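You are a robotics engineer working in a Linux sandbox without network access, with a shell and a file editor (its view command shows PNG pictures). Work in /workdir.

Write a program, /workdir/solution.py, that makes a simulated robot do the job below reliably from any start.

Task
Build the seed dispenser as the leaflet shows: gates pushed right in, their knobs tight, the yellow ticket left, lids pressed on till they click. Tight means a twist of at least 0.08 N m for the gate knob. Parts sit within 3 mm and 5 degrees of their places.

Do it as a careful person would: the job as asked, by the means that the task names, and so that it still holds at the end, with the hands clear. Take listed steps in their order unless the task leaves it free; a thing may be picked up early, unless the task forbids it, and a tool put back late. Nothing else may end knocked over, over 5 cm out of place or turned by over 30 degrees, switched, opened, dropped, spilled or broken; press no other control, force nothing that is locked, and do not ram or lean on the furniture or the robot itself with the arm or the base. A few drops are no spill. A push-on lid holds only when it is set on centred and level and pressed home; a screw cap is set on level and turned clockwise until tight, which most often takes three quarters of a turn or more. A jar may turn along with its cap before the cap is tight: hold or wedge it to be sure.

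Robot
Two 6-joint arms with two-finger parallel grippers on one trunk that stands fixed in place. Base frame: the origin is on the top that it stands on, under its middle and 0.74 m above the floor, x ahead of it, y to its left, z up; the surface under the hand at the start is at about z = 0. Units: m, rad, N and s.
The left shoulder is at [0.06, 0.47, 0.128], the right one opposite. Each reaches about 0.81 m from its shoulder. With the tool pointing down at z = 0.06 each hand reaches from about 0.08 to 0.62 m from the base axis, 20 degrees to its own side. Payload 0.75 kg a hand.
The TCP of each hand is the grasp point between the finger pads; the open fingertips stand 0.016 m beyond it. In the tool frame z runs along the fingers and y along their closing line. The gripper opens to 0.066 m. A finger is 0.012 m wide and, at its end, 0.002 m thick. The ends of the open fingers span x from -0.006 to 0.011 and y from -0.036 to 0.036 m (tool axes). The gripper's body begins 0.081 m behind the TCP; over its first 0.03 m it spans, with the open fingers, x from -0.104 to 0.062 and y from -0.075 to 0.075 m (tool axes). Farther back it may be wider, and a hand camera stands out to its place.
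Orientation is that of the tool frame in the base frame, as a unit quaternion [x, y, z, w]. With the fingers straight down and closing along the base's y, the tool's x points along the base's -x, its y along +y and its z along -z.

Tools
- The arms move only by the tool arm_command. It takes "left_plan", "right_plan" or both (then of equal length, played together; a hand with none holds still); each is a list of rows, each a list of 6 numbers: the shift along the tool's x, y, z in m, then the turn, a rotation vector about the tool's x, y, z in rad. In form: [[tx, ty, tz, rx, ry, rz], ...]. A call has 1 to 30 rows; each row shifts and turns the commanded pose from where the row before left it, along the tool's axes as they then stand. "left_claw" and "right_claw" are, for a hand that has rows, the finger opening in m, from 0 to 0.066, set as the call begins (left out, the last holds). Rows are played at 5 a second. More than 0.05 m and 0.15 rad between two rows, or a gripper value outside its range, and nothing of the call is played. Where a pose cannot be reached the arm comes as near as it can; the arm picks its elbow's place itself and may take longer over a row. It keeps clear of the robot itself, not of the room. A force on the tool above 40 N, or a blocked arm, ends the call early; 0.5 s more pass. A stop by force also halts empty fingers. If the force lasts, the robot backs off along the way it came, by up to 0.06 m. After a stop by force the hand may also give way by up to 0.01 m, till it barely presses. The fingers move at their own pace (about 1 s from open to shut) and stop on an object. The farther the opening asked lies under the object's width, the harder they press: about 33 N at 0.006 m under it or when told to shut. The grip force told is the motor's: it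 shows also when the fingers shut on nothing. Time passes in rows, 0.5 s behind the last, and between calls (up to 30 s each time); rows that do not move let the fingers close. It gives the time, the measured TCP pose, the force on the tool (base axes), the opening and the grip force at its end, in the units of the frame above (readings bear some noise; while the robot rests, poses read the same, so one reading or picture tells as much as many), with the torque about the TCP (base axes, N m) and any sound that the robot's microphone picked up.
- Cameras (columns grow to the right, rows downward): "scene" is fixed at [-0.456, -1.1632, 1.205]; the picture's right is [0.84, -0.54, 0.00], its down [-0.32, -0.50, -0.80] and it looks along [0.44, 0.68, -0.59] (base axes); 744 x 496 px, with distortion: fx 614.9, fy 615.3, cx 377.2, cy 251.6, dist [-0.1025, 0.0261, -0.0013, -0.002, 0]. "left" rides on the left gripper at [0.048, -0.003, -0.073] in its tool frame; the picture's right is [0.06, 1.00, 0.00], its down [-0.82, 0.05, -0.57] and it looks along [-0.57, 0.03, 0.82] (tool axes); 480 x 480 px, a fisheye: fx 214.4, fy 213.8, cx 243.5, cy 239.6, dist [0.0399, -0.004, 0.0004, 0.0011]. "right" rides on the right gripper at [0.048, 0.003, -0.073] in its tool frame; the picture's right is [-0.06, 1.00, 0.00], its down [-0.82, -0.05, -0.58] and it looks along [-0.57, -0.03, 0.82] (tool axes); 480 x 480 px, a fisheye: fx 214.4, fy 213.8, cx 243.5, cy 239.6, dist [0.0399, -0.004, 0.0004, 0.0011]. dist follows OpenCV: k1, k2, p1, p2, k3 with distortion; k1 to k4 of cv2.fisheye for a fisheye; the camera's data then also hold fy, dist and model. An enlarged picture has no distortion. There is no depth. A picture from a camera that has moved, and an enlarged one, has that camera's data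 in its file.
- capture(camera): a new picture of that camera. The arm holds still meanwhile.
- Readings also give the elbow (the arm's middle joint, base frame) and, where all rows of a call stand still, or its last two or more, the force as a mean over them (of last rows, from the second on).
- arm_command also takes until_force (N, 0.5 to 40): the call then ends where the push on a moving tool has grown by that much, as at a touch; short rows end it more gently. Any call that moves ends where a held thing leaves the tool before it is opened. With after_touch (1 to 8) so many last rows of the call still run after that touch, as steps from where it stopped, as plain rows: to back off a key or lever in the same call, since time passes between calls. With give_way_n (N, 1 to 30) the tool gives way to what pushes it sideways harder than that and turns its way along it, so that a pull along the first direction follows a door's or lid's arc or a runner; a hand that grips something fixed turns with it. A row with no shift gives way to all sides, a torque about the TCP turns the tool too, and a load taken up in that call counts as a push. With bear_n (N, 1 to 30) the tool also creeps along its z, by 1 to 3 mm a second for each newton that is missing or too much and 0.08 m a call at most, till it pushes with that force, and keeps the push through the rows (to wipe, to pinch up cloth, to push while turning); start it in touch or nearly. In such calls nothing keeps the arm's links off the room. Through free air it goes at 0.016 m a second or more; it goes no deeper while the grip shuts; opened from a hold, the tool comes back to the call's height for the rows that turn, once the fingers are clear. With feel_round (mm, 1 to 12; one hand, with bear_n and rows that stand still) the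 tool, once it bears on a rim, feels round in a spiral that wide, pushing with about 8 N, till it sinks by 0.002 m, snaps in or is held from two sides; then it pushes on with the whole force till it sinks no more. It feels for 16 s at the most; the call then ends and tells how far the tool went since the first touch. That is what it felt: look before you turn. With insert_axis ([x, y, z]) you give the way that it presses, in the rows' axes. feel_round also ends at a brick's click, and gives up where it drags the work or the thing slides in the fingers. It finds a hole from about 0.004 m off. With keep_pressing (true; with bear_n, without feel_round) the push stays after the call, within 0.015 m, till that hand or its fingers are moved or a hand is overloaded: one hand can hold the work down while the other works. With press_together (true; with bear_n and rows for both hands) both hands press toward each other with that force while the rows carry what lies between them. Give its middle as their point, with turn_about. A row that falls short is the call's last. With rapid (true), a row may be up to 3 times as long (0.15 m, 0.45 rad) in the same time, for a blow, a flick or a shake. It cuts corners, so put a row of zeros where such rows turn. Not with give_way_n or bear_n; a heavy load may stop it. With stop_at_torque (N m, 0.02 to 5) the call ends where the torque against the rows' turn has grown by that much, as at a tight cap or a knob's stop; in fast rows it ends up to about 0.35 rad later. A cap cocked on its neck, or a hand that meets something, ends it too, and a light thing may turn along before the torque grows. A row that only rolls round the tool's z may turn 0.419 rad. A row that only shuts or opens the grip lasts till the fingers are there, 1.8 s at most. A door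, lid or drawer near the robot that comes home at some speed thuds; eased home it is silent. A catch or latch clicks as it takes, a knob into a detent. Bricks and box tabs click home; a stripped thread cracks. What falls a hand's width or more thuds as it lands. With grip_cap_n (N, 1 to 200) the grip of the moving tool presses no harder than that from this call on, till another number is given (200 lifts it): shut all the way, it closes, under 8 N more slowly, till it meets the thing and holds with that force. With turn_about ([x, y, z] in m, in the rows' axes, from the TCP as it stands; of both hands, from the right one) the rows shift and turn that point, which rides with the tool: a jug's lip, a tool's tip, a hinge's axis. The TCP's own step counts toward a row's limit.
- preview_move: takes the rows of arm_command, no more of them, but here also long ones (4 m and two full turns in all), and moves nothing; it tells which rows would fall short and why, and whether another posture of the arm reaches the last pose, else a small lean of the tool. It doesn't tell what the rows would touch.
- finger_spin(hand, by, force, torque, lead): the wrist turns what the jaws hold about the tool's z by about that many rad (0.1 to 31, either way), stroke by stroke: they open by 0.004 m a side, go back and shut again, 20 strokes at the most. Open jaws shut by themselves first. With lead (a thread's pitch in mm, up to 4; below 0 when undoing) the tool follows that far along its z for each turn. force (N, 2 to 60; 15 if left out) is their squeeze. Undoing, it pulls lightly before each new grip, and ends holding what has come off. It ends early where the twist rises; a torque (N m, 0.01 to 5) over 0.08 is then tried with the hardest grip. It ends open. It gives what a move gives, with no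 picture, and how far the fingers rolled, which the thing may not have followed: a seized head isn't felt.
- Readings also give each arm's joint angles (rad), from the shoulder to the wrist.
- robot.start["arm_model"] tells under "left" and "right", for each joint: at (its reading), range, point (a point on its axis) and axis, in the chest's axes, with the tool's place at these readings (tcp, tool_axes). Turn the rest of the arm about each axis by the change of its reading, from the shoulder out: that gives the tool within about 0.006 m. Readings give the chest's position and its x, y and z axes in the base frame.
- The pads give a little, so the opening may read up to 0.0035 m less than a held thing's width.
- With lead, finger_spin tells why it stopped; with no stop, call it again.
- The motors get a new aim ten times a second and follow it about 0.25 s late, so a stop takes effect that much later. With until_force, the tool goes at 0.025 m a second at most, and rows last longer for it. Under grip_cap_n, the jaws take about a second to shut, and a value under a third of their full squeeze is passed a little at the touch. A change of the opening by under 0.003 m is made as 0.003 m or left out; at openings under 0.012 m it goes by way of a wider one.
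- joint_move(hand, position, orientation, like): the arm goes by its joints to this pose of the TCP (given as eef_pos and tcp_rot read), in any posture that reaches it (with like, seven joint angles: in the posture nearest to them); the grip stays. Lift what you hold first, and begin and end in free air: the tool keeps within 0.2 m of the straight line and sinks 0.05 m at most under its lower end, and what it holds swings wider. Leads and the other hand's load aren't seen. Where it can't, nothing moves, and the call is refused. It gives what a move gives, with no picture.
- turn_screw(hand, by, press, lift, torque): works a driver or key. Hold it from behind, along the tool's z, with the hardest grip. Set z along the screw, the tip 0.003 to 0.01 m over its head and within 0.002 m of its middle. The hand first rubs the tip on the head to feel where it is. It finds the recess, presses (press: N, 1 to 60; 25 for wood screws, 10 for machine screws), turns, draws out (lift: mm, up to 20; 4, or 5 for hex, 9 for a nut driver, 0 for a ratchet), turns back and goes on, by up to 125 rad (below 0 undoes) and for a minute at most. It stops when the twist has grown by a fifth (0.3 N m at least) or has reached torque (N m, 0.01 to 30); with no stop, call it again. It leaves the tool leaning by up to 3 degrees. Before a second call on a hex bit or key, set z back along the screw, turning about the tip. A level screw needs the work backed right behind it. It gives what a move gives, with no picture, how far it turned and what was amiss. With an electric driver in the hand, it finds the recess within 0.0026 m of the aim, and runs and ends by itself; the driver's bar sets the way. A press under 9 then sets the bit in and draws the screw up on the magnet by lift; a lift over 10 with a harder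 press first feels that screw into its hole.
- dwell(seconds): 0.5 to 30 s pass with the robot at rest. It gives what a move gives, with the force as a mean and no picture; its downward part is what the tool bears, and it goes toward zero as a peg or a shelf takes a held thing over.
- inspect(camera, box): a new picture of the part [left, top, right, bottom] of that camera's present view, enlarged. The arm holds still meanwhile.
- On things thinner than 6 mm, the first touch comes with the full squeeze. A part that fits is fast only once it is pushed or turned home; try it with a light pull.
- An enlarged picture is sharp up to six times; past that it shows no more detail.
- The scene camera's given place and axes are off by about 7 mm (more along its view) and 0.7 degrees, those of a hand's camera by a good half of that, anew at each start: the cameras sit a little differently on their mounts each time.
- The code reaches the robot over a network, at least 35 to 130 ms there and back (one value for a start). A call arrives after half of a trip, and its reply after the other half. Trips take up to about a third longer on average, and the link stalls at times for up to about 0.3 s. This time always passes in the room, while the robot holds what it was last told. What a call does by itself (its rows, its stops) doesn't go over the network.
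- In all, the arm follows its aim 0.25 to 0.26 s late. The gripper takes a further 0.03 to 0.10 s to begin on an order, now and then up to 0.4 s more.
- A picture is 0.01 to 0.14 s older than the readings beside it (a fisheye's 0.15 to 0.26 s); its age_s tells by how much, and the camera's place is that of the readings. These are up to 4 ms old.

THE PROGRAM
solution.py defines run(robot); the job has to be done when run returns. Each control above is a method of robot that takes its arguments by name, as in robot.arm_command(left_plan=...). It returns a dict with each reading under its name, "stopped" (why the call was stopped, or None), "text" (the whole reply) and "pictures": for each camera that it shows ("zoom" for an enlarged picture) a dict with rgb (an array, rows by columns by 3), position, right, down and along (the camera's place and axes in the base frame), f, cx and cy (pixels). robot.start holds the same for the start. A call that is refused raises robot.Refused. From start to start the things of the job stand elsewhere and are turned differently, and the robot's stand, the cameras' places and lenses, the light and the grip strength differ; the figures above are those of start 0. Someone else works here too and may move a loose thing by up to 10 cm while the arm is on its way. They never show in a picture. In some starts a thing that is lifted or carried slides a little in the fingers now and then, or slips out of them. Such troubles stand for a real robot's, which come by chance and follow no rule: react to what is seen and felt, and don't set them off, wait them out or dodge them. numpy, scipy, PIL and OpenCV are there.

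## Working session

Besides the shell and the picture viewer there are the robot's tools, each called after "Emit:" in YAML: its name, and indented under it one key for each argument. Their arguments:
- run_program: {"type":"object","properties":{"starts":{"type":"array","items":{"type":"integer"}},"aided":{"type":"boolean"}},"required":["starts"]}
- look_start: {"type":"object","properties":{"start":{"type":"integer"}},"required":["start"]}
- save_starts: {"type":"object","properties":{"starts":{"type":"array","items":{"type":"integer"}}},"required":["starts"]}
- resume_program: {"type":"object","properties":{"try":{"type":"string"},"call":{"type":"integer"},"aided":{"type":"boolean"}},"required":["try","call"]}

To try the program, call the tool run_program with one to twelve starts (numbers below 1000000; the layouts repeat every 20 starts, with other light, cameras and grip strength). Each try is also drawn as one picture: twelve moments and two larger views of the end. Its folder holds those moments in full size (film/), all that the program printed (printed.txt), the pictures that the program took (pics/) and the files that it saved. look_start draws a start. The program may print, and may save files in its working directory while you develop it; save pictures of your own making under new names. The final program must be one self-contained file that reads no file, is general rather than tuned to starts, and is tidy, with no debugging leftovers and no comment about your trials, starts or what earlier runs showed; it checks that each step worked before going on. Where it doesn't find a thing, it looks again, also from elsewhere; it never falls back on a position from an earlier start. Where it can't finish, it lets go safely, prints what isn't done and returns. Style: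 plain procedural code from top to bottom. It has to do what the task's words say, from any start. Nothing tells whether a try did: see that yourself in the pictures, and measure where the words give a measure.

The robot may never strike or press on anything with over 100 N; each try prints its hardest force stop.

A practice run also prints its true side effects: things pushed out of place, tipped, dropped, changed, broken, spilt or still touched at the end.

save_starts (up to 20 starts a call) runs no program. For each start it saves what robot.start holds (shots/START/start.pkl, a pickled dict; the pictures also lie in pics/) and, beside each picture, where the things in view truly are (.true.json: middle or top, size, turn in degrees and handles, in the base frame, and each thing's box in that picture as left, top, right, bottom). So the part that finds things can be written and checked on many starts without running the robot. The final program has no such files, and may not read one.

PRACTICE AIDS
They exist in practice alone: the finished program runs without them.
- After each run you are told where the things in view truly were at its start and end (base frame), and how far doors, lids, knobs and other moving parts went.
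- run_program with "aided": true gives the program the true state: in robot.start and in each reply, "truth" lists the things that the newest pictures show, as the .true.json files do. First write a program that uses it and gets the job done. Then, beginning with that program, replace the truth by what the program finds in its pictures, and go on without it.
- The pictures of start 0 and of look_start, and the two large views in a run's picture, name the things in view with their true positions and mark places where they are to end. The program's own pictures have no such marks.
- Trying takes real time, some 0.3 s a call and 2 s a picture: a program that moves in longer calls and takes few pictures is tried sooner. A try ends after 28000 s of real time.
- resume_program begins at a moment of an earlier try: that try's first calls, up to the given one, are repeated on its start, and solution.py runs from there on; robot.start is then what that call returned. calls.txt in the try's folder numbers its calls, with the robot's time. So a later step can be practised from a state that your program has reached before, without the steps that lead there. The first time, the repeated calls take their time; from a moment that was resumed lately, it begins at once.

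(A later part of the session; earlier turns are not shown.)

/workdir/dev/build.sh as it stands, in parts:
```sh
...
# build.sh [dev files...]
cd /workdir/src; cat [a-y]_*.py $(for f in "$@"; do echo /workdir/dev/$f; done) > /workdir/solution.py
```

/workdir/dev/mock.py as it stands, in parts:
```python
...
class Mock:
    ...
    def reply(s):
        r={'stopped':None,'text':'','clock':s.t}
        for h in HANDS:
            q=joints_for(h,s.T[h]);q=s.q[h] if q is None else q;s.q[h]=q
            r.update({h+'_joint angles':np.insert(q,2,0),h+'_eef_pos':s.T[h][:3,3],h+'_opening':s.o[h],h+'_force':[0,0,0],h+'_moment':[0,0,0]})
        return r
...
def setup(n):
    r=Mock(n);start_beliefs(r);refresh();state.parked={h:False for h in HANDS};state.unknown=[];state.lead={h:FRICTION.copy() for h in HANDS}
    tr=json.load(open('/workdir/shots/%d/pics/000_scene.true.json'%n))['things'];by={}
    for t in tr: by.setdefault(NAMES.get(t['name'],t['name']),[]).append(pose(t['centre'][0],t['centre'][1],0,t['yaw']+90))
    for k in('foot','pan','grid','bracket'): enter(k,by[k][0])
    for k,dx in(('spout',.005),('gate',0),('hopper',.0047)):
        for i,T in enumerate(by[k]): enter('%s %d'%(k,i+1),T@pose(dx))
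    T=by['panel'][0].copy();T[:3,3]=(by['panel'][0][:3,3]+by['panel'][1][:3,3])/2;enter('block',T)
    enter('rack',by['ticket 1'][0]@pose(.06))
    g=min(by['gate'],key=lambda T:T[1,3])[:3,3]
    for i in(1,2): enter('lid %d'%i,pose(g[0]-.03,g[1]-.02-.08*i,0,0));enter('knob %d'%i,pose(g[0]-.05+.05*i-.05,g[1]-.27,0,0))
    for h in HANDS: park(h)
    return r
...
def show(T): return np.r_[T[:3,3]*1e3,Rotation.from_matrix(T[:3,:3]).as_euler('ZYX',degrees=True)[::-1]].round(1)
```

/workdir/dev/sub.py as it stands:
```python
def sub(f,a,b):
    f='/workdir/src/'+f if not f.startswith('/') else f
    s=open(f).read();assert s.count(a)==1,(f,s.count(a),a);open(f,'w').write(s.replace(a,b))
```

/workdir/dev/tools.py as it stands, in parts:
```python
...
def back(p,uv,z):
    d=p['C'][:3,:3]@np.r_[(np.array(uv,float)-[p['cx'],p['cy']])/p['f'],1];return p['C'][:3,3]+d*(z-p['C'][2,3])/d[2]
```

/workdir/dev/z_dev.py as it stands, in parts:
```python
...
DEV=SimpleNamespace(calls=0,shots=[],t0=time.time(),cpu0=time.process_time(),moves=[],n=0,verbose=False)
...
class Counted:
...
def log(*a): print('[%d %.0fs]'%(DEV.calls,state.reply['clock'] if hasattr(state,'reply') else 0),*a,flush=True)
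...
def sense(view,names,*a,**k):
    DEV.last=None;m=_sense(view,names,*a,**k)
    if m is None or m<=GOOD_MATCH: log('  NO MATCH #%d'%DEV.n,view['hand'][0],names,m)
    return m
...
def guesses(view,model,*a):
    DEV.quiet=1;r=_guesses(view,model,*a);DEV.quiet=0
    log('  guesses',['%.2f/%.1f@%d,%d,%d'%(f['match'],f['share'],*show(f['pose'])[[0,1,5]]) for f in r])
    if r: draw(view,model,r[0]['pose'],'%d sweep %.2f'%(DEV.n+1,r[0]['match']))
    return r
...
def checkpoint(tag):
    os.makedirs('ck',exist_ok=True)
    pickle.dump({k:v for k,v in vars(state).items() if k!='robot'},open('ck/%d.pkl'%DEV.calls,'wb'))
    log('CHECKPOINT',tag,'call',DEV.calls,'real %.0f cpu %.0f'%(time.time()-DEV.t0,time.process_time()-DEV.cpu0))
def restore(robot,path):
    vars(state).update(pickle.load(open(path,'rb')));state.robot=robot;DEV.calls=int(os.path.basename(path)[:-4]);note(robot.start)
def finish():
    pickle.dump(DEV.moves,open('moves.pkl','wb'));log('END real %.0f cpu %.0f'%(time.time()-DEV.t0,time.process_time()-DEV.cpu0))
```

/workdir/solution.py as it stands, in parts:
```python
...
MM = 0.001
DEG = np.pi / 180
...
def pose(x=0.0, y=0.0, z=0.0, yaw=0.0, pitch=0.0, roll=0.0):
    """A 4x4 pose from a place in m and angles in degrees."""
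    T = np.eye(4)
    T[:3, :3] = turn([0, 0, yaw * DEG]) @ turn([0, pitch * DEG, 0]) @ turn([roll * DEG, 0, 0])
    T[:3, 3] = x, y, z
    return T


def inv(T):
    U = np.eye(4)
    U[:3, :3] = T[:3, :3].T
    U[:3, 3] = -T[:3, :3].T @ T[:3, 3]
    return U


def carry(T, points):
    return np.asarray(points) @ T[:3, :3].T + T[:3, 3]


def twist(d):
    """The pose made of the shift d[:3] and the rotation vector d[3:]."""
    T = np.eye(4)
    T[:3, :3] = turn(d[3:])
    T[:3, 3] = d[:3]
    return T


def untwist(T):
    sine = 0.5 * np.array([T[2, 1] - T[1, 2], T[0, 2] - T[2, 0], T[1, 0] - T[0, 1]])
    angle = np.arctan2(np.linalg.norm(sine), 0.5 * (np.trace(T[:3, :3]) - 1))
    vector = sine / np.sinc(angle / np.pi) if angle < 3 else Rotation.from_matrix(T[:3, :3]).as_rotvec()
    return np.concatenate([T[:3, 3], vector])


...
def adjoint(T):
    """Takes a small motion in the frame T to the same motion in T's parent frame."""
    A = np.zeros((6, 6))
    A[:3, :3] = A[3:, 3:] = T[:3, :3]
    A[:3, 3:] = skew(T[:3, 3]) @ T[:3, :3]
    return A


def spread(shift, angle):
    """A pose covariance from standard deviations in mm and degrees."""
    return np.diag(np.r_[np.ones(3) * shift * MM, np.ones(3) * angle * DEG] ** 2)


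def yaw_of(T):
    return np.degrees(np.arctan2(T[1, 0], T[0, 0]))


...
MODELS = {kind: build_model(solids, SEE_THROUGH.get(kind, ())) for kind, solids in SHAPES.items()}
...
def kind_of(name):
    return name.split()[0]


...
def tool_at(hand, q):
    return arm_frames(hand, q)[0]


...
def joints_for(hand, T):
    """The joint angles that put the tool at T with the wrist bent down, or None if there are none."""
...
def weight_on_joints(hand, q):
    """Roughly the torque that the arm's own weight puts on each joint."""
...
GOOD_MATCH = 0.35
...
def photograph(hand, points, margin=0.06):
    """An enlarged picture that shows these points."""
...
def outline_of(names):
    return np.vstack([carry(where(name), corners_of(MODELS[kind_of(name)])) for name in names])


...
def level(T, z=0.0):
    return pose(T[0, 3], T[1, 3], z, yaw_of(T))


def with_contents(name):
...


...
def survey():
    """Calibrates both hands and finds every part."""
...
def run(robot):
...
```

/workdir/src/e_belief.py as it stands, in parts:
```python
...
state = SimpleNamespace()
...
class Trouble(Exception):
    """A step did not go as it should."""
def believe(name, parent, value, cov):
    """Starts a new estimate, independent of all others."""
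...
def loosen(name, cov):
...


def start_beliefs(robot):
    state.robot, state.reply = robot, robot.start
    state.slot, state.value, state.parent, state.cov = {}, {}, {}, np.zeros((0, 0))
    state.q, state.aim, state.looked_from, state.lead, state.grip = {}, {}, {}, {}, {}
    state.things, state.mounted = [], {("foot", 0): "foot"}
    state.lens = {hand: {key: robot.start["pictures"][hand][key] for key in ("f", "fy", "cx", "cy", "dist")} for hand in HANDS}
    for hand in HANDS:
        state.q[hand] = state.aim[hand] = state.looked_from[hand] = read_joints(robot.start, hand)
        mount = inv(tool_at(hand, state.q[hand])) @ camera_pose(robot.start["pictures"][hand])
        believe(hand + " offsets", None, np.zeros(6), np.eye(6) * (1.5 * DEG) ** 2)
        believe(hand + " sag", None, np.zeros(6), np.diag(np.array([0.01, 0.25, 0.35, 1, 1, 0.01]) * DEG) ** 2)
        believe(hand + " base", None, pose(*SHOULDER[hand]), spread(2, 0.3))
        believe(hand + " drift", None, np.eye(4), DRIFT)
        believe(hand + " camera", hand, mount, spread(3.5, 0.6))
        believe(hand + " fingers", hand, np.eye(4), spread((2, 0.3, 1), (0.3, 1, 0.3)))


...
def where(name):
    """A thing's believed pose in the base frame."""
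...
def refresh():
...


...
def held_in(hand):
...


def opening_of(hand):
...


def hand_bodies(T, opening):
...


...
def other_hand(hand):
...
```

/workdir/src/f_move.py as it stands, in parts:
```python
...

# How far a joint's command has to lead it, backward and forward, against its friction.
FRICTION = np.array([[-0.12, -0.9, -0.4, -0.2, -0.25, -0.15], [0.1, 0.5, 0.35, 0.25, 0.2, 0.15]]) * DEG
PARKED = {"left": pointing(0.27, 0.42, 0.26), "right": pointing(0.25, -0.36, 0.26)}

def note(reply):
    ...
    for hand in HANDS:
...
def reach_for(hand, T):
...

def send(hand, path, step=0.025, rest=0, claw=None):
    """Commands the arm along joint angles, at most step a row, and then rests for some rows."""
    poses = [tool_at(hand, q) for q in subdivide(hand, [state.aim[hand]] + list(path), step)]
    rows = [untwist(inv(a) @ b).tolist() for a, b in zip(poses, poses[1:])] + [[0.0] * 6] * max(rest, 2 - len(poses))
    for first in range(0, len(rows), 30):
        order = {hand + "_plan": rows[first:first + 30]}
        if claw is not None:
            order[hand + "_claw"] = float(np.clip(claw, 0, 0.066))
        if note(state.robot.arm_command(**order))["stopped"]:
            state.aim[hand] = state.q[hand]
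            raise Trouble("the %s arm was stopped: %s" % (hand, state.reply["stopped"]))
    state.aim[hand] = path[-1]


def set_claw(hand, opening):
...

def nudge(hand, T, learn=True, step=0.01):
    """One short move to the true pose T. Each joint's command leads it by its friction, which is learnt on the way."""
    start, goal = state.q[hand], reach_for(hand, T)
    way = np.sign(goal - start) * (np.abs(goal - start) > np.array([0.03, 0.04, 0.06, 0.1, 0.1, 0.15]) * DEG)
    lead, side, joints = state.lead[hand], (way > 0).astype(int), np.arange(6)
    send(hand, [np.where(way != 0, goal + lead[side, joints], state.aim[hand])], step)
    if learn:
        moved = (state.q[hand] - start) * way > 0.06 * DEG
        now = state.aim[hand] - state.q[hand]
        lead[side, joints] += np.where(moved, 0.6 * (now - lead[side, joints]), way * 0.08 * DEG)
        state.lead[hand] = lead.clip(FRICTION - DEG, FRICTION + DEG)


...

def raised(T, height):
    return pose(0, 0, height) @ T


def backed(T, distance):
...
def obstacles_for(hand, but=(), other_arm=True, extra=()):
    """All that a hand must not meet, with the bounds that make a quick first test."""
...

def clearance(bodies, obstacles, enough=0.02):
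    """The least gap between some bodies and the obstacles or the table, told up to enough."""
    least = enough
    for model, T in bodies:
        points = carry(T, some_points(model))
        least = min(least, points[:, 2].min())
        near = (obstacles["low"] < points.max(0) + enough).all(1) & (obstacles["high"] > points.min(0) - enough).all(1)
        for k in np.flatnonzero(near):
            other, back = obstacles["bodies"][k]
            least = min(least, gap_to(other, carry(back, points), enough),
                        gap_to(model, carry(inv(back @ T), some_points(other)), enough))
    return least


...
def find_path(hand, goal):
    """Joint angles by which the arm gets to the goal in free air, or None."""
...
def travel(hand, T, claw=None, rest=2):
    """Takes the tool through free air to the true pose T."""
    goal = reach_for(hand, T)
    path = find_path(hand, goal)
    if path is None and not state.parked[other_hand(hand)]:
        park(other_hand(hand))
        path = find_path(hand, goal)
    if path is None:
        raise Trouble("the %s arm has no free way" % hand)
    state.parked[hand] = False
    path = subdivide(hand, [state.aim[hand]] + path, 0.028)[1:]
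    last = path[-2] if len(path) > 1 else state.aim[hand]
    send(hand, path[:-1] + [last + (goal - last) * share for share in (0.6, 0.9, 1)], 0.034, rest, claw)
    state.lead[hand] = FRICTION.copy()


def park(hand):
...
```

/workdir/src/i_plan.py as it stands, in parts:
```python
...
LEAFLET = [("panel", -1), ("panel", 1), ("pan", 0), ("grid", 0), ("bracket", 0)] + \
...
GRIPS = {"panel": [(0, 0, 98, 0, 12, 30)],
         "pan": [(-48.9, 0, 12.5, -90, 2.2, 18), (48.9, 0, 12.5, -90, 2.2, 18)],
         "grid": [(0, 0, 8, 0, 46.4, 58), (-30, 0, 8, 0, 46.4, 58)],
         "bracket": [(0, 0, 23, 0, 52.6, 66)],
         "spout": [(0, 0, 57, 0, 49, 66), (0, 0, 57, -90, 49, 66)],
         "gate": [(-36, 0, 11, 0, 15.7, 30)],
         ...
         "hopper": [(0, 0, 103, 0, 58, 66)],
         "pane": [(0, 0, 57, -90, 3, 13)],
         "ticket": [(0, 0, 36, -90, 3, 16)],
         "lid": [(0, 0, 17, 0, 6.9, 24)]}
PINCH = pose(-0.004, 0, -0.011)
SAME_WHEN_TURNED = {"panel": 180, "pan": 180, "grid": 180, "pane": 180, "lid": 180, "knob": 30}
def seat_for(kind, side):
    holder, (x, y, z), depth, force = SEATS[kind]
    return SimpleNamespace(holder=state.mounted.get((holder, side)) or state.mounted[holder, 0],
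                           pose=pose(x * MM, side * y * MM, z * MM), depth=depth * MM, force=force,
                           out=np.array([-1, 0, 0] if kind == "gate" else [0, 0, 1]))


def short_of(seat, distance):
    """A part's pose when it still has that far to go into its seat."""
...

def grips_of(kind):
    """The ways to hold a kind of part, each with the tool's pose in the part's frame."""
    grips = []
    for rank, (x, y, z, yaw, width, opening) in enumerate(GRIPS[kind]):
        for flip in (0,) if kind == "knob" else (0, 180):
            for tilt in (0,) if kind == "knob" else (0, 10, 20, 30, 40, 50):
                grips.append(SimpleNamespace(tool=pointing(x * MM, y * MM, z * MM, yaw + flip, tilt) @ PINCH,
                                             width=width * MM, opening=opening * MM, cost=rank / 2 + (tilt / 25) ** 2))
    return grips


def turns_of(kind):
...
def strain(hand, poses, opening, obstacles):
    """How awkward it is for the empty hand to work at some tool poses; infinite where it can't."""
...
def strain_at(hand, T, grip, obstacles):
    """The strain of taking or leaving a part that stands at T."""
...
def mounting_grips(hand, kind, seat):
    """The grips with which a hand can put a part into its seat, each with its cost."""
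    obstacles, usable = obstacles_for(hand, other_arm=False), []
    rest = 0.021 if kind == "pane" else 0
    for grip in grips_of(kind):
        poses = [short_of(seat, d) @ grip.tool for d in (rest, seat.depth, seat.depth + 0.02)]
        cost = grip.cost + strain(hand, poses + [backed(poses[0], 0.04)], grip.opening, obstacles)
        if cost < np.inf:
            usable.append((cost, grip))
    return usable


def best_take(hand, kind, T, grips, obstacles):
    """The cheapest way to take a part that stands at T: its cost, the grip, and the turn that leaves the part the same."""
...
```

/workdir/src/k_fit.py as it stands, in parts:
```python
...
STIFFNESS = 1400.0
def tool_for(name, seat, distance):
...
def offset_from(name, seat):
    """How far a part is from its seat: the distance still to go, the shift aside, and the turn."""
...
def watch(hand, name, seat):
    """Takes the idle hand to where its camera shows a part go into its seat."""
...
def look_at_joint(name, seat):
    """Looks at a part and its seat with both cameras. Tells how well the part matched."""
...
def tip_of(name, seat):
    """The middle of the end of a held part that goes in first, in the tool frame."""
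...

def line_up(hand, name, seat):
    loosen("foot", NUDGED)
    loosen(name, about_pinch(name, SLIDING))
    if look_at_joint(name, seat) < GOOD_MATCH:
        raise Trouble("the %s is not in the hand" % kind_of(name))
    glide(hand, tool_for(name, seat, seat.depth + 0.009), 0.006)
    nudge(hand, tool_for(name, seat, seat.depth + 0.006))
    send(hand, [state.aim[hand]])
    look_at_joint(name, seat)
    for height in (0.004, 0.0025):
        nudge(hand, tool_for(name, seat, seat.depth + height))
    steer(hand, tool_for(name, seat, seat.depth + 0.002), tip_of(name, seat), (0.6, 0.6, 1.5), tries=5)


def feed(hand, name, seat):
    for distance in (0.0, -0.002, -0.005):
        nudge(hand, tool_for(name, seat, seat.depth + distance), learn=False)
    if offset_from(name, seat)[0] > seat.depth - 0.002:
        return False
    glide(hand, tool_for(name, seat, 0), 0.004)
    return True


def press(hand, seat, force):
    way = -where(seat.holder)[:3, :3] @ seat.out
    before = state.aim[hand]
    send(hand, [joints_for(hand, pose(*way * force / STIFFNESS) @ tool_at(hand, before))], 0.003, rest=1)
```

```bash
cd /workdir; python - <<'E'
import re
s=open('/workdir/src/f_move.py').read()
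a=s.index('def nudge');b=s.index('def raised')
s=s[:a]+'''def slack(hand, change):
    """What a change of the joints needs on top to get over their friction."""
    way = np.sign(change) * (np.abs(change) > np.array([0.02, 0.1, 0.02, 0.02, 0.02, 0.02]) * DEG)
    extra = np.where(way != state.way[hand], way * FRICTION, 0)
    state.way[hand] = np.where(way != 0, way, state.way[hand])
    lead = (state.aim[hand] - state.q[hand])[1]
    if way[1] > 0:
        extra[1] = max(0, 0.05 * DEG - lead)
    if way[1] < 0:
        extra[1] = min(0, -SHOULDER_FRICTION * weight_on_joints(hand, state.q[hand])[1] - lead)
    return extra


def nudge(hand, T, point=(0, 0, 0)):
    """Moves the command by as much as a point of the tool is off its place at the true pose T."""
    here = where(hand)
    skewed = untwist(inv(here) @ T)[3:]
    U = here @ twist(np.r_[0, 0, 0, 0.7 * skewed * max(0, 1 - 0.25 * DEG / (np.linalg.norm(skewed) + 1e-9))])
    U[:3, 3] += carry(T, point) - carry(U, point)
    change = reach_for(hand, U) - reach_for(hand, here)
    send(hand, [state.aim[hand] + change + slack(hand, change)], 0.01)


def steer(hand, T, point=(0, 0, 0), within=1.0, tries=5):
    """Brings a point of the tool to within so many mm of its place at the pose T."""
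    for attempt in range(tries):
        if np.abs(carry(T, point) - carry(where(hand), point)).max() < within * MM:
            break
        nudge(hand, T, point)


def glide(hand, T, step=0.012, rest=0):
    """A straight move to the true pose T."""
    start = where(hand)
    change = untwist(inv(start) @ T)
    count = max(1, int(np.ceil(max(np.linalg.norm(change[:3]), 0.25 * np.linalg.norm(change[3:])) / step)))
    path = [reach_for(hand, start @ twist(change * k / count)) for k in range(count + 1)]
    offset = state.aim[hand] - path[0] + slack(hand, path[-1] - path[0])
    send(hand, [q + offset for q in path[1:]], 0.03, rest)


'''+s[b:]
s=s.replace('''# How far a joint's command has to lead it, backward and forward, against its friction.
FRICTION = np.array([[-0.12, -0.9, -0.4, -0.2, -0.25, -0.15], [0.1, 0.5, 0.35, 0.25, 0.2, 0.15]]) * DEG
''','''# How far a joint's command goes before the joint turns back; the shoulder's grows with its load (per N m).
FRICTION = np.array([0.08, 0, 0.15, 0.15, 0.15, 0.15]) * DEG
SHOULDER_FRICTION = 0.13 * DEG
''')
s=s.replace("    state.lead[hand] = FRICTION.copy()\n","    state.way[hand] = np.sign(goal - last)\n")
s=s.replace('''            state.aim[hand] = state.q[hand]
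            raise''','''            lose_aim(hand)
            raise''')
s=s.replace('''def send(hand''','''def lose_aim(hand):
    """After a stop, or a move that the robot made by itself, its command is known only roughly."""
    state.aim[hand] = state.q[hand]
    state.unsure.add(hand)


def regain_aim(hand):
    if hand in state.unsure:
        state.unsure.remove(hand)
        T, state.aim[hand] = tool_at(hand, state.q[hand]), state.q[hand]
        note(state.robot.joint_move(hand=hand, position=T[:3, 3].tolist(),
                                    orientation=Rotation.from_matrix(T[:3, :3]).as_quat().tolist()))


def send(hand''')
s=s.replace('''    goal = reach_for(hand, T)
    path = find_path(hand, goal)
    if path is None and''','''    regain_aim(hand)
    goal = reach_for(hand, T)
    path = find_path(hand, goal)
    if path is None and''')
open('/workdir/src/f_move.py','w').write(s)
import sys;sys.path.insert(0,'/workdir/dev')
from sub import sub
sub('/workdir/src/e_belief.py','state.looked_from, state.lead, state.grip = {}, {}, {}, {}, {}','state.looked_from, state.way, state.grip = {}, {}, {}, {}, {}\n    state.unsure = set()')
sub('/workdir/dev/mock.py',';state.lead={h:FRICTION.copy() for h in HANDS}','')
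sub('/workdir/dev/z_dev.py',"state.robot=robot;DEV.calls","state.robot=robot\n    for k,v in dict(way={h:np.zeros(6) for h in HANDS},unsure=set(),grip={}).items(): vars(state).setdefault(k,v)\n    if not state.mounted: state.mounted={('foot',0):'foot'}\n    DEV.calls")
sub('/workdir/src/i_plan.py','''PINCH = pose(''','''# The flat parts are passed from hand to hand, and the giver holds them low on one side.
GIVING_GRIPS = {"pane": [(0, -19, 38, 90, 3, 16)], "ticket": [(0, -16, 22, 90, 3, 16)]}
PINCH = pose(''')
sub('/workdir/src/i_plan.py','''"pane": [(0, 0, 57, -90, 3, 13)],
         "ticket": [(0, 0, 36, -90, 3, 16)],''','''"pane": [(0, 2, 57, -90, 3, 13)],
         "ticket": [(0, 4, 38, -90, 3, 16)],''')
sub('/workdir/src/i_plan.py','''def grips_of(kind):''','''def grips_of(kind, places=GRIPS):''')
sub('/workdir/src/i_plan.py','''enumerate(GRIPS[kind])''','''enumerate(places[kind])''')
sub('/workdir/src/i_plan.py','''(0, 10, 20, 30, 40, 50)''','''(0, 10, 20, 30, 40, 50) if places is GRIPS else (50, 60)''')
sub('/workdir/src/i_plan.py','''    rest = 0.019 if kind == "pane" else 0
'''.replace('0.019','0.021'),'')
sub('/workdir/src/i_plan.py','''for d in (rest, seat.depth''','''for d in (seat.drop, seat.depth''')
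sub('/workdir/src/i_plan.py','''force=force,
''','''force=force,
                           drop=0.021 if kind == "pane" else 0.0,
''')
E
cat >> src/i_plan.py <<'E'
def free_places(name):
    """Poses on the table, between the arms, where a part could stand clear of all else; the handiest first."""
    model, obstacles = MODELS[kind_of(name)], obstacles_for("left", [name], other_arm=False)
    places = [pose(x, y, 0, yaw) for x in np.arange(0.14, 0.5, 0.025) for y in np.arange(-0.15, 0.4, 0.025) for yaw in (0, 30, -30, 60)]
    middle = np.array([0.27, 0.03]) if where(name)[1, 3] < 0.1 else np.array([0.33, 0.35])
    for T in sorted(places, key=lambda T: np.linalg.norm(T[:2, 3] - middle) + abs(yaw_of(T)) / 1500):
        if clearance([(model, raised(T, 0.0))], obstacles, floor=False) > 0.012:
            yield T


def best_move(name, mounting):
    """The cheapest way for either hand to set a part down where the left hand can take it for mounting."""
    kind, best = kind_of(name), (np.inf,)
    obstacles = obstacles_for("left", [name], other_arm=False)
    takes = [(grip.cost + strain_at(hand, where(name) @ turned, grip, obstacles), hand, grip, turned)
             for hand in HANDS for grip in grips_of(kind) for turned in turns_of(kind)]
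    takes = sorted((take for take in takes if take[0] < np.inf), key=lambda take: take[0])[:8]
    for count, T in enumerate(free_places(name)):
        if count > 25 and best[0] < 3 + count / 15 or count > 400:
            break
        later = best_take("left", kind, T, mounting, obstacles)[0] - min(cost for cost, _ in mounting)
        for cost, hand, grip, turned in takes:
            if cost + later < best[0]:
                best = min(best, (cost + later + strain_at(hand, T, grip, obstacles), hand, grip, turned, T), key=lambda b: b[0])
    return best


def best_meeting(name, mounting):
    """Where the right hand should hold out a flat part, and the grip with which the left hand takes it there."""
    best, giving = (np.inf,), state.grip["right"]
    room = obstacles_for("right", other_arm=False)
    for x, y, z, roll in product((0.27, 0.22), (0.0, -0.06), (0.18, 0.24), (0, -15, 15)):
        T = pose(x, y, z, roll=roll)
        tool = T @ inv(state.value[name])
        cost = strain("right", [tool, backed(tool, 0.05)], giving.opening, room)
        if cost < best[0]:
            obstacles = obstacles_for("left", [name], other_arm=False, extra=hand_bodies(tool, giving.opening))
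            for more, grip in mounting:
                total = cost + more + strain("left", [backed(T @ grip.tool, d) for d in (0, 0.06)], grip.opening, obstacles)
                best = min(best, (total, tool, grip), key=lambda b: b[0])
    return best


E
python - <<'E'
import sys;sys.path.insert(0,'/workdir/dev')
from sub import sub
sub('/workdir/src/f_move.py','def clearance(bodies, obstacles, enough=0.02):','def clearance(bodies, obstacles, enough=0.02, floor=True):')
sub('/workdir/src/f_move.py','least = min(least, points[:, 2].min())','least = min(least, points[:, 2].min() if floor else least)')
sub('/workdir/src/i_plan.py','raised(T, 0.0))','T)')
E
cat > src/j_take.py <<'E'
# ---------------------------------------------------------------- taking and leaving parts

JUST_TAKEN = spread((1.5, 0.3, 1.5), (1, 2, 1))
SLIDING = spread((1, 0.1, 1), (0.3, 1.2, 0.3))
NUDGED = spread((0.7, 0.7, 0.01), (0.01, 0.01, 0.4))


def about_pinch(name, cov):
    """A covariance about the pinch point, in the tool's axes, told in the axes of the held part."""
    A = adjoint(inv(PINCH @ state.value[name]))
    return A @ cov @ A.T


def standing_on(name):
    """The thing on the table that carries a part, or the part itself."""
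    return name if state.parent[name] in (None,) + HANDS else standing_on(state.parent[name])


def look_at_loose(hand, name):
    """Learns the exact place of a part that is to be taken."""
    base = standing_on(name)
    if state.parent[base] is None:
        loosen(base, NUDGED)
    view = photograph(hand, outline_of(with_contents(base)), 0.1)
    match = sense(view, with_contents(base))
    if not match or match < GOOD_MATCH:
        raise Trouble("the %s is not where it was" % kind_of(name))
    if base != name:
        sense(view, [name])


def look_at_held(view, name):
    return sense(view, [name], spread(0.2, 0.25))


def check_held(hand, name):
    match = look_at_held(photograph(hand, outline_of([name])), name)
    if not match or match < GOOD_MATCH:
        raise Trouble("the %s is not in the hand" % kind_of(name))


def close_on(hand, name, grip, turned):
    """Shuts the fingers on a part, which they draw to their middle and turn their way."""
    set_claw(hand, 0.0)
    if not -0.005 < opening_of(hand) - grip.width < 0.003:
        raise Trouble("the fingers missed the " + kind_of(name))
    off = untwist(PINCH @ inv(where(hand)) @ where(name) @ turned @ grip.tool @ inv(PINCH)) * [1, 0, 1, 0, 1, 0]
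    state.value[name] = inv(PINCH) @ twist(off) @ PINCH @ inv(grip.tool)
    believe(name, hand, state.value[name], about_pinch(name, JUST_TAKEN))
    state.grip[hand] = grip


def grasp(hand, name, grip, turned):
    """Goes to a part, looking again on the way, and shuts the fingers on it."""
    def goal(distance):
        return backed(where(name) @ turned @ grip.tool, distance)

    travel(hand, goal(0.06), claw=grip.opening)
    look_at_loose(hand, name)
    glide(hand, goal(0.03), rest=2)
    look_at_loose(hand, name)
    nudge(hand, goal(0.024))
    nudge(hand, goal(0.019))
    glide(hand, goal(0.003), 0.006)
    steer(hand, goal(0), within=1.2, tries=3)
    close_on(hand, name, grip, turned)


def take(hand, name, grip, turned):
    """Picks a loose part up and lifts it clear."""
    park(other_hand(hand))
    grasp(hand, name, grip, turned)
    glide(hand, raised(where(hand), 0.04), 0.008, rest=2)
    check_held(hand, name)


def relax(hand):
    """Takes the push off the arm, so that it doesn't spring when the fingers open."""
    send(hand, [state.q[hand]], 0.006)


def withdraw(hand):
    set_claw(hand, state.grip[hand].opening)
    glide(hand, backed(where(hand), 0.045), 0.009, rest=2)


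def put_down(hand, name, T):
    """Stands a held part on the table."""
    travel(hand, raised(T, 0.03) @ inv(state.value[name]))
    loosen(name, about_pinch(name, SLIDING))
    check_held(hand, name)
    glide(hand, raised(T, 0.004) @ inv(state.value[name]), 0.006)
    for height in (0.001, -0.0015):
        nudge(hand, raised(T, height) @ inv(state.value[name]))
    relax(hand)
    believe(name, None, level(where(name)), spread((2, 2, 0.2), (0.1, 0.1, 2)))
    withdraw(hand)
    look_at_loose(hand, name)


def hand_over(name, mounting):
    """The right hand draws a flat part from its rack and passes it to the left hand."""
    kind = kind_of(name)
    giving = [(grip.cost, grip) for grip in grips_of(kind, GIVING_GRIPS)]
    _, grip, turned = best_take("right", kind, where(name), giving, obstacles_for("right", other_arm=False))
    if grip is None:
        raise Trouble("no hand can take the " + kind)
    take("right", name, grip, turned)
    meeting = best_meeting(name, mounting)
    if meeting[0] == np.inf:
        raise Trouble("the hands can't meet")
    travel("right", meeting[1])
    loosen(name, about_pinch(name, SLIDING))
    check_held("right", name)
    grasp("left", name, meeting[2], np.eye(4))
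    withdraw("right")
    check_held("left", name)


def fetch(names, seat):
    """Gets one of some like parts into the left hand, held so that it can be mounted. Tells which it is."""
    kind = kind_of(names[0])
    mounting = mounting_grips("left", kind, seat)
    if not mounting:
        raise Trouble("the %s's seat is out of reach" % kind)
    if kind in GIVING_GRIPS:
        hand_over(names[0], mounting)
        return names[0]
    for moves in range(3):
        obstacles = obstacles_for("left", other_arm=False)
        (cost, grip, turned), name = min(((best_take("left", kind, where(n), mounting, obstacles), n) for n in names),
                                         key=lambda take: take[0][0])
        if cost < min(cost for cost, _ in mounting) + 2 + 2 * moves:
            take("left", name, grip, turned)
            return name
        move, other = min(((best_move(n, mounting), n) for n in names), key=lambda move: move[0][0])
        if move[0] < np.inf:
            take(move[1], other, move[2], move[3])
            put_down(move[1], other, move[4])
    raise Trouble("no hand can take the " + kind)


E
python - <<'E'
s=open('/workdir/src/k_fit.py').read()
a=s.index('def line_up')
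s=s[:a]+'''def line_up(hand, name, seat):
    """Brings a held part's tip to just before the mouth of its seat, by the pictures."""
    loosen("foot", NUDGED)
    loosen(name, about_pinch(name, SLIDING))
    if look_at_joint(name, seat) < GOOD_MATCH:
        raise Trouble("the %s is not in the hand" % kind_of(name))
    glide(hand, tool_for(name, seat, seat.depth + 0.013), 0.006)
    nudge(hand, tool_for(name, seat, seat.depth + 0.009), tip_of(name, seat))
    look_at_joint(name, seat)


def advance(hand, name, seat, distance, aside=(0, 0, 0)):
    """A short move to that far from the seat, but never back."""
    distance = min(distance, offset_from(name, seat)[0])
    nudge(hand, short_of(seat, distance) @ pose(*aside) @ inv(state.value[name]), tip_of(name, seat))


def enter_mouth(hand, name, seat):
    """Leads the tip into the mouth. Tells whether it went in."""
    for height in (0.006, 0.004, 0.002, 0, -0.002, -0.004):
        advance(hand, name, seat, seat.depth + height)
    return offset_from(name, seat)[0] < seat.depth - 0.0022


def press(hand, seat, force):
    way = -where(seat.holder)[:3, :3] @ seat.out
    send(hand, [joints_for(hand, pose(*way * force / STIFFNESS) @ tool_at(hand, state.aim[hand]))], 0.003, rest=1)


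def mount(kind, side):
    seat, hand = seat_for(kind, side), "left"
    names = [name for name in state.things if kind_of(name) == kind and name not in state.mounted.values()]
    name = fetch(["ticket 1" if side > 0 else "ticket 2"] if kind == "ticket" else names, seat)
    install(hand, name, seat)
    state.mounted[kind, side] = name


def install(hand, name, seat):
    travel(hand, tool_for(name, seat, seat.depth + 0.02))
    watch(other_hand(hand), name, seat)
    for attempt in range(4):
        line_up(hand, name, seat)
        if enter_mouth(hand, name, seat):
            break
        relax(hand)
        look_at_joint(name, seat)
        glide(hand, tool_for(name, seat, seat.depth + 0.02), 0.006, rest=2)
    else:
        raise Trouble("the %s won't go in" % kind_of(name))
    glide(hand, tool_for(name, seat, seat.drop), 0.004)
    if seat.force:
        press(hand, seat, seat.force)
    relax(hand)
    believe(name, seat.holder, inv(where(seat.holder)) @ where(name) @ pose(0, 0, -seat.drop), spread(1.5, 1.2))
    withdraw(hand)
    look_at_joint(name, seat)
    to_go, aside, skewed = offset_from(name, seat)
    if abs(to_go) > 0.002 or np.linalg.norm(aside) > 0.0025 or np.linalg.norm(skewed) > 3 * DEG:
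        raise Trouble("the %s is not in its place" % kind_of(name))
    believe(name, seat.holder, seat.pose, spread(0.4, 0.4))


'''
open('/workdir/src/k_fit.py','w').write(s)
E
cat >> dev/z_dev.py <<'E'
def wrap(fname,before=None,after=None):
    f=globals()[fname]
    def g(*a,**k):
        if before: before(*a,**k)
        r=f(*a,**k)
        if after: after(r,*a,**k)
        return r
    globals()[fname]=g
def gdesc(g):
    T=g.tool@inv(PINCH);return 'grip %s yaw %d tilt %d'%((T[:3,3]*1e3).round(),round(np.degrees(np.arctan2(T[1,1],T[0,1]))-90+180)%360-180,round(np.degrees(np.arccos(-T[2,2]))))
def osum(name,seat):
    o=offset_from(name,seat);return 'go %.1f aside %s turn %s'%(o[0]*1e3,(o[1]*1e3).round(1),(o[2]/DEG).round(1))
wrap('grasp',lambda h,n,g,t:log('GRASP',h,n,gdesc(g),show(where(n)).round()),lambda r,h,n,g,t:log('  opening %.1f'%(opening_of(h)*1e3),'grip',state.reply[h+'_gripper_force']))
wrap('check_held',None,lambda r,h,n:log('  in hand',show(PINCH@state.value[n]@state.grip[h].tool@inv(PINCH)).round(1)))
wrap('put_down',lambda h,n,T:log('PUT',h,n,show(T).round()))
def _inst(h,n,s): DEV.verbose=(n,s);checkpoint('holding '+n)
wrap('install',_inst)
wrap('look_at_joint',None,lambda r,n,s:log('  LOOK',n,'m=%.2f'%r,osum(n,s)))
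wrap('enter_mouth',None,lambda r,h,n,s:log('ENTER',n,r,osum(n,s)))
wrap('mount',lambda k,s:log('STEP',k,s),lambda r,k,s:checkpoint('done %s %d'%(k,s)))
def steps(robot,ck,last=99):
    robot=Counted(robot)
    try:
        if ck: restore(robot,ck)
        else: start_beliefs(robot);refresh();survey();checkpoint('survey')
        for kind,side in LEAFLET[:last]:
            if (kind,side) in state.mounted: continue
            if held_in('left'):
                n=held_in('left')[0];install('left',n,seat_for(kind,side));state.mounted[kind,side]=n;checkpoint('done')
            else: mount(kind,side)
    except Exception: traceback.print_exc()
    finish()
E
cat > dev/go.sh <<'E'
#!/bin/bash
# go.sh RUN CALL LAST : dev build that resumes from a checkpoint
if [ "$1" = "-" ]; then ck=None; else ck="'$(ls -d /workdir/runs/$1*|head -1)/ck/$2.pkl'"; fi
echo "def run(robot): steps(robot,$ck,${3:-99})" > /workdir/dev/main.py
/workdir/dev/build.sh z_dev.py main.py; python -m py_compile /workdir/solution.py
E
chmod +x dev/go.sh; dev/build.sh
cat > /tmp/p4.py <<'E'
import sys;sys.path.insert(0,'/workdir/dev')
from mock import *
S.sense=lambda *a,**k:.8
oc=S.close_on
def co(h,n,g,t): state.robot.o[h]=g.width;sc=S.set_claw;S.set_claw=lambda h,o:sc(h,g.width);oc(h,n,g,t);S.set_claw=sc;out.append('%s:%s'%(h[0],n))
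S.close_on=co
S.slack=lambda h,c:np.zeros(6)
pd=S.put_down
def p(h,n,T): out.append('@%d,%d,%d'%tuple(show(T)[[0,1,5]]));pd(h,n,T)
S.put_down=p
lj=S.look_at_joint
def l(n,s):
    if state.parked['right']: out.append('NOWATCH')
    return lj(n,s)
S.look_at_joint=l
for n in map(int,sys.argv[1:]):
    try: r=setup(n)
    except Exception as e: print(n,'setup',repr(e));continue
    out=[];t=time.time()
    try:
        for kind,side in LEAFLET: S.mount(kind,side)
    except Trouble as e: out.append('FAIL %s'%e);traceback.print_exc(limit=-3)
    print(n,'cpu %.0fs sim %.0f calls %d pics %d'%(time.time()-t,r.t,r.calls,r.pics),' '.join(out))
E
python /tmp/p4.py 1 0 2
```

```text
1 cpu 1s sim 45 calls 27 pics 9 l:panel 1 FAIL the panel is not in its place
0 cpu 0s sim 41 calls 27 pics 9 l:panel 2 FAIL the panel is not in its place
2 cpu 1s sim 44 calls 27 pics 9 l:panel 1 FAIL the panel is not in its placeTraceback (most recent call last):
  File "/tmp/p4.py", line 21, in <module>
    for kind,side in LEAFLET: S.mount(kind,side)
                              ~~~~~~~^^^^^^^^^^^
  File "/workdir/solution.py", line 1589, in mount
    install(hand, name, seat)
    ~~~~~~~^^^^^^^^^^^^^^^^^^
  File "/workdir/solution.py", line 1614, in install
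    raise Trouble("the %s is not in its place" % kind_of(name))
solution.Trouble: the panel is not in its place
Traceback (most recent call last):
  File "/tmp/p4.py", line 21, in <module>
    for kind,side in LEAFLET: S.mount(kind,side)
                              ~~~~~~~^^^^^^^^^^^
  File "/workdir/solution.py", line 1589, in mount
    install(hand, name, seat)
    ~~~~~~~^^^^^^^^^^^^^^^^^^
  File "/workdir/solution.py", line 1614, in install
    raise Trouble("the %s is not in its place" % kind_of(name))
solution.Trouble: the panel is not in its place
Traceback (most recent call last):
  File "/tmp/p4.py", line 21, in <module>
    for kind,side in LEAFLET: S.mount(kind,side)
                              ~~~~~~~^^^^^^^^^^^
  File "/workdir/solution.py", line 1589, in mount
    install(hand, name, seat)
    ~~~~~~~^^^^^^^^^^^^^^^^^^
  File "/workdir/solution.py", line 1614, in install
    raise Trouble("the %s is not in its place" % kind_of(name))
solution.Trouble: the panel is not in its place
```

```bash
cd /workdir; sed -i 's/^S.slack=/S.press=lambda *a:None\nS.slack=/' /tmp/p4.py; cp /tmp/p4.py dev/plan_test.py; python /tmp/p4.py 1 0 2 3 2>&1 | tail -30; dev/go.sh 010 76 5
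```

```text
  File "/workdir/solution.py", line 1594, in install
    travel(hand, tool_for(name, seat, seat.depth + 0.02))
    ~~~~~~^^^^^^^^^^^^^^^^^^^^^^^^^^^^^^^^^^^^^^^^^^^^^^^
  File "/workdir/solution.py", line 923, in travel
    raise Trouble("the %s arm has no free way" % hand)
solution.Trouble: the left arm has no free way
Traceback (most recent call last):
  File "/workdir/solution.py", line 1589, in mount
    install(hand, name, seat)
    ~~~~~~~^^^^^^^^^^^^^^^^^^
  File "/workdir/solution.py", line 1594, in install
    travel(hand, tool_for(name, seat, seat.depth + 0.02))
    ~~~~~~^^^^^^^^^^^^^^^^^^^^^^^^^^^^^^^^^^^^^^^^^^^^^^^
  File "/workdir/solution.py", line 923, in travel
    raise Trouble("the %s arm has no free way" % hand)
solution.Trouble: the left arm has no free way
Traceback (most recent call last):
  File "/workdir/solution.py", line 1589, in mount
    install(hand, name, seat)
    ~~~~~~~^^^^^^^^^^^^^^^^^^
  File "/workdir/solution.py", line 1594, in install
    travel(hand, tool_for(name, seat, seat.depth + 0.02))
    ~~~~~~^^^^^^^^^^^^^^^^^^^^^^^^^^^^^^^^^^^^^^^^^^^^^^^
  File "/workdir/solution.py", line 923, in travel
    raise Trouble("the %s arm has no free way" % hand)
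solution.Trouble: the left arm has no free way
1 cpu 3s sim 104 calls 62 pics 21 l:panel 1 l:panel 2 l:pan FAIL the left arm has no free way
0 cpu 2s sim 99 calls 61 pics 21 l:panel 2 l:panel 1 l:pan FAIL the left arm has no free way
2 cpu 3s sim 102 calls 61 pics 21 l:panel 1 l:panel 2 l:pan FAIL the left arm has no free way
3 cpu 3s sim 104 calls 62 pics 21 l:panel 2 l:panel 1 l:pan FAIL the left arm has no free way
```

Emit:
resume_program:
  try: "010_start1"
  call: 76

```text
start 1: the program ran to its end; ended at 200 s after 85 calls; force stops 0; side effects: dsp tray is still touched; picture: runs/015_start1/film.png
truly, at the start (base frame, m): dispenser foot middle [0.421, 0.105, 0.018], turned -88.0 degrees; bin bracket middle [0.247, 0.308, 0.024], turned -114.0 degrees; spill pan middle [0.415, 0.282, 0.009], turned 0.0 degrees; spill grid middle [0.6, 0.226, 0.007], turned -109.0 degrees; side panel middle [0.451, 0.434, 0.062], turned -67.0 degrees; spout housing middle [0.361, -0.05, 0.032], turned -80.0 degrees; slide gate middle [0.273, 0.138, 0.014], turned -105.0 degrees; seed hopper middle [0.489, -0.049, 0.058], turned -91.0 degrees; hopper pane middle [0.449, -0.253, 0.037], turned -86.0 degrees; chia price ticket middle [0.37, -0.258, 0.029], turned -86.0 degrees; side panel middle [0.469, 0.39, 0.062], turned -67.0 degrees; spout housing middle [0.367, -0.147, 0.032], turned -98.0 degrees; slide gate middle [0.268, 0.064, 0.014], turned -90.0 degrees; seed hopper middle [0.469, -0.141, 0.058], turned -96.0 degrees; hopper pane middle [0.489, -0.25, 0.037], turned -86.0 degrees; flax price ticket middle [0.41, -0.256, 0.029], turned -86.0 degrees
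truly, at the end (base frame, m): dispenser foot middle [0.421, 0.105, 0.018], turned -88.0 degrees; bin bracket middle [0.247, 0.308, 0.024], turned -114.0 degrees; spill pan middle [0.411, 0.285, 0.043], turned 0.0 degrees; spill grid middle [0.6, 0.226, 0.007], turned -109.0 degrees; side panel middle [0.424, 0.021, 0.068], turned -88.0 degrees; spout housing middle [0.361, -0.05, 0.032], turned -80.0 degrees; slide gate middle [0.273, 0.138, 0.014], turned -105.0 degrees; seed hopper middle [0.489, -0.049, 0.058], turned -91.0 degrees; hopper pane middle [0.449, -0.253, 0.037], turned -86.0 degrees; chia price ticket middle [0.37, -0.258, 0.029], turned -86.0 degrees; side panel middle [0.417, 0.189, 0.068], turned -88.0 degrees; spout housing middle [0.367, -0.147, 0.032], turned -98.0 degrees; slide gate middle [0.268, 0.064, 0.014], turned -90.0 degrees; seed hopper middle [0.469, -0.141, 0.058], turned -96.0 degrees; hopper pane middle [0.489, -0.25, 0.037], turned -86.0 degrees; flax price ticket middle [0.41, -0.256, 0.029], turned -86.0 degrees
 mv go 19.1 aside [0. 0. 0.] turn [ 0.1 -0.3  0. ] F [2.0, -1.0, 1.6] M [0.06, -0.01, 0.01] e [ 0.1  0.4  0.1  0.3 -0.   0.1] op 11.1
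[140 172s] ENTER panel 2 True go 19.1 aside [0. 0. 0.] turn [ 0.1 -0.3  0. ]
[141 174s]     mv go 1.4 aside [-0.  -0.1  0. ] turn [-0.1 -0.   0. ] F [0.1, -0.4, 1.9] M [0.11, 0.12, 0.05] e [ 0.   0.6  0.2  0.3 -0.1 -0. ] op 11.1
[142 175s]     mv go -0.0 aside [ 0.7 -0.6  0. ] turn [-0.4 -0.4  0. ] F [-1.9, 2.0, 16.5] M [0.33, 0.32, -0.02] e [ 0.   1.2  0.5  0.3 -0.7  0. ] op 11.1
[143 176s]     mv go 0.1 aside [ 0.7 -0.8  0. ] turn [-0.4 -0.4 -0. ] F [-0.3, 0.7, 0.2] M [-0.1, -0.09, -0.01] e [-0.  0.  0. -0.  0.  0.] op 11.1
[147 180s]   accept #31 l foot m=0.65 n=1417 d [-0.   0.   0.1  0.1 -0.  -0. ] sd [0.3 0.3 0.2 0.1 0.1 0.1]
[147 180s]   accept #32 l panel 2 m=0.59 n=321 d [-0.8  0.5  0.1  0.2  0.5 -0. ] sd [1.5 1.5 1.5 1.2 1.2 1.2]
[148 180s]   accept #33 r foot m=0.57 n=993 d [ 0.1 -0.1  0.1  0.   0.1  0. ] sd [0.3 0.3 0.2 0.1 0.1 0.2]
[148 180s]   accept #34 r panel 2 m=0.73 n=235 d [-0.1  0.3  0.5  0.1 -0.  -0. ] sd [0.6 1.  0.9 0.5 0.4 0.4]
[148 180s]   LOOK panel 2 m=0.73 go 0.5 aside [-0.1 -0.1  0. ] turn [-0.2 -0.  -0.1]
[148 180s] CHECKPOINT done panel 1 call 148 real 100 cpu 4
[148 180s] STEP pan 0
[149 187s] GRASP left pan grip [49.  0. 12.] yaw -90 tilt 0 [418. 283.   0.   0.   0.  90.]
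[151 191s]   accept #35 l pan m=0.84 n=384 d [ 0.3 -0.7  0.5 -0.   0.1 -0.3] sd [1.3 1.5 1.  0.3 0.3 0.5]
[153 192s]   accept #36 l pan m=0.77 n=378 d [-0.1  0.4 -0.1  0.  -0.1  0. ] sd [0.8 0.8 0.4 0.2 0.2 0.4]
[159 198s]   opening 2.4 grip 32.9
[161 200s]   accept #37 l pan m=0.75 n=346 d [ 0.6  0.3 -0.4 -0.1 -0.9 -0.2] sd [0.4 1.9 1.9 2.  1.  1. ]
[161 200s]   in hand [-0.1  0.2 -0.7 -0.8 -0.3  0.2]
[161 200s] CHECKPOINT holding pan call 161 real 117 cpu 5
Traceback (most recent call last):
  File "solution.py", line 1720, in steps
    else: mount(kind,side)
          ~~~~~^^^^^^^^^^^
  File "solution.py", line 1695, in g
    r=f(*a,**k)
  File "solution.py", line 1589, in mount
    install(hand, name, seat)
    ~~~~~~~^^^^^^^^^^^^^^^^^^
  File "solution.py", line 1695, in g
    r=f(*a,**k)
  File "solution.py", line 1594, in install
    travel(hand, tool_for(name, seat, seat.depth + 0.02))
    ~~~~~~^^^^^^^^^^^^^^^^^^^^^^^^^^^^^^^^^^^^^^^^^^^^^^^
  File "solution.py", line 923, in travel
    raise Trouble("the %s arm has no free way" % hand)
<run_path>.Trouble: the left arm has no free way
[161 200s] END real 117 cpu 5
```

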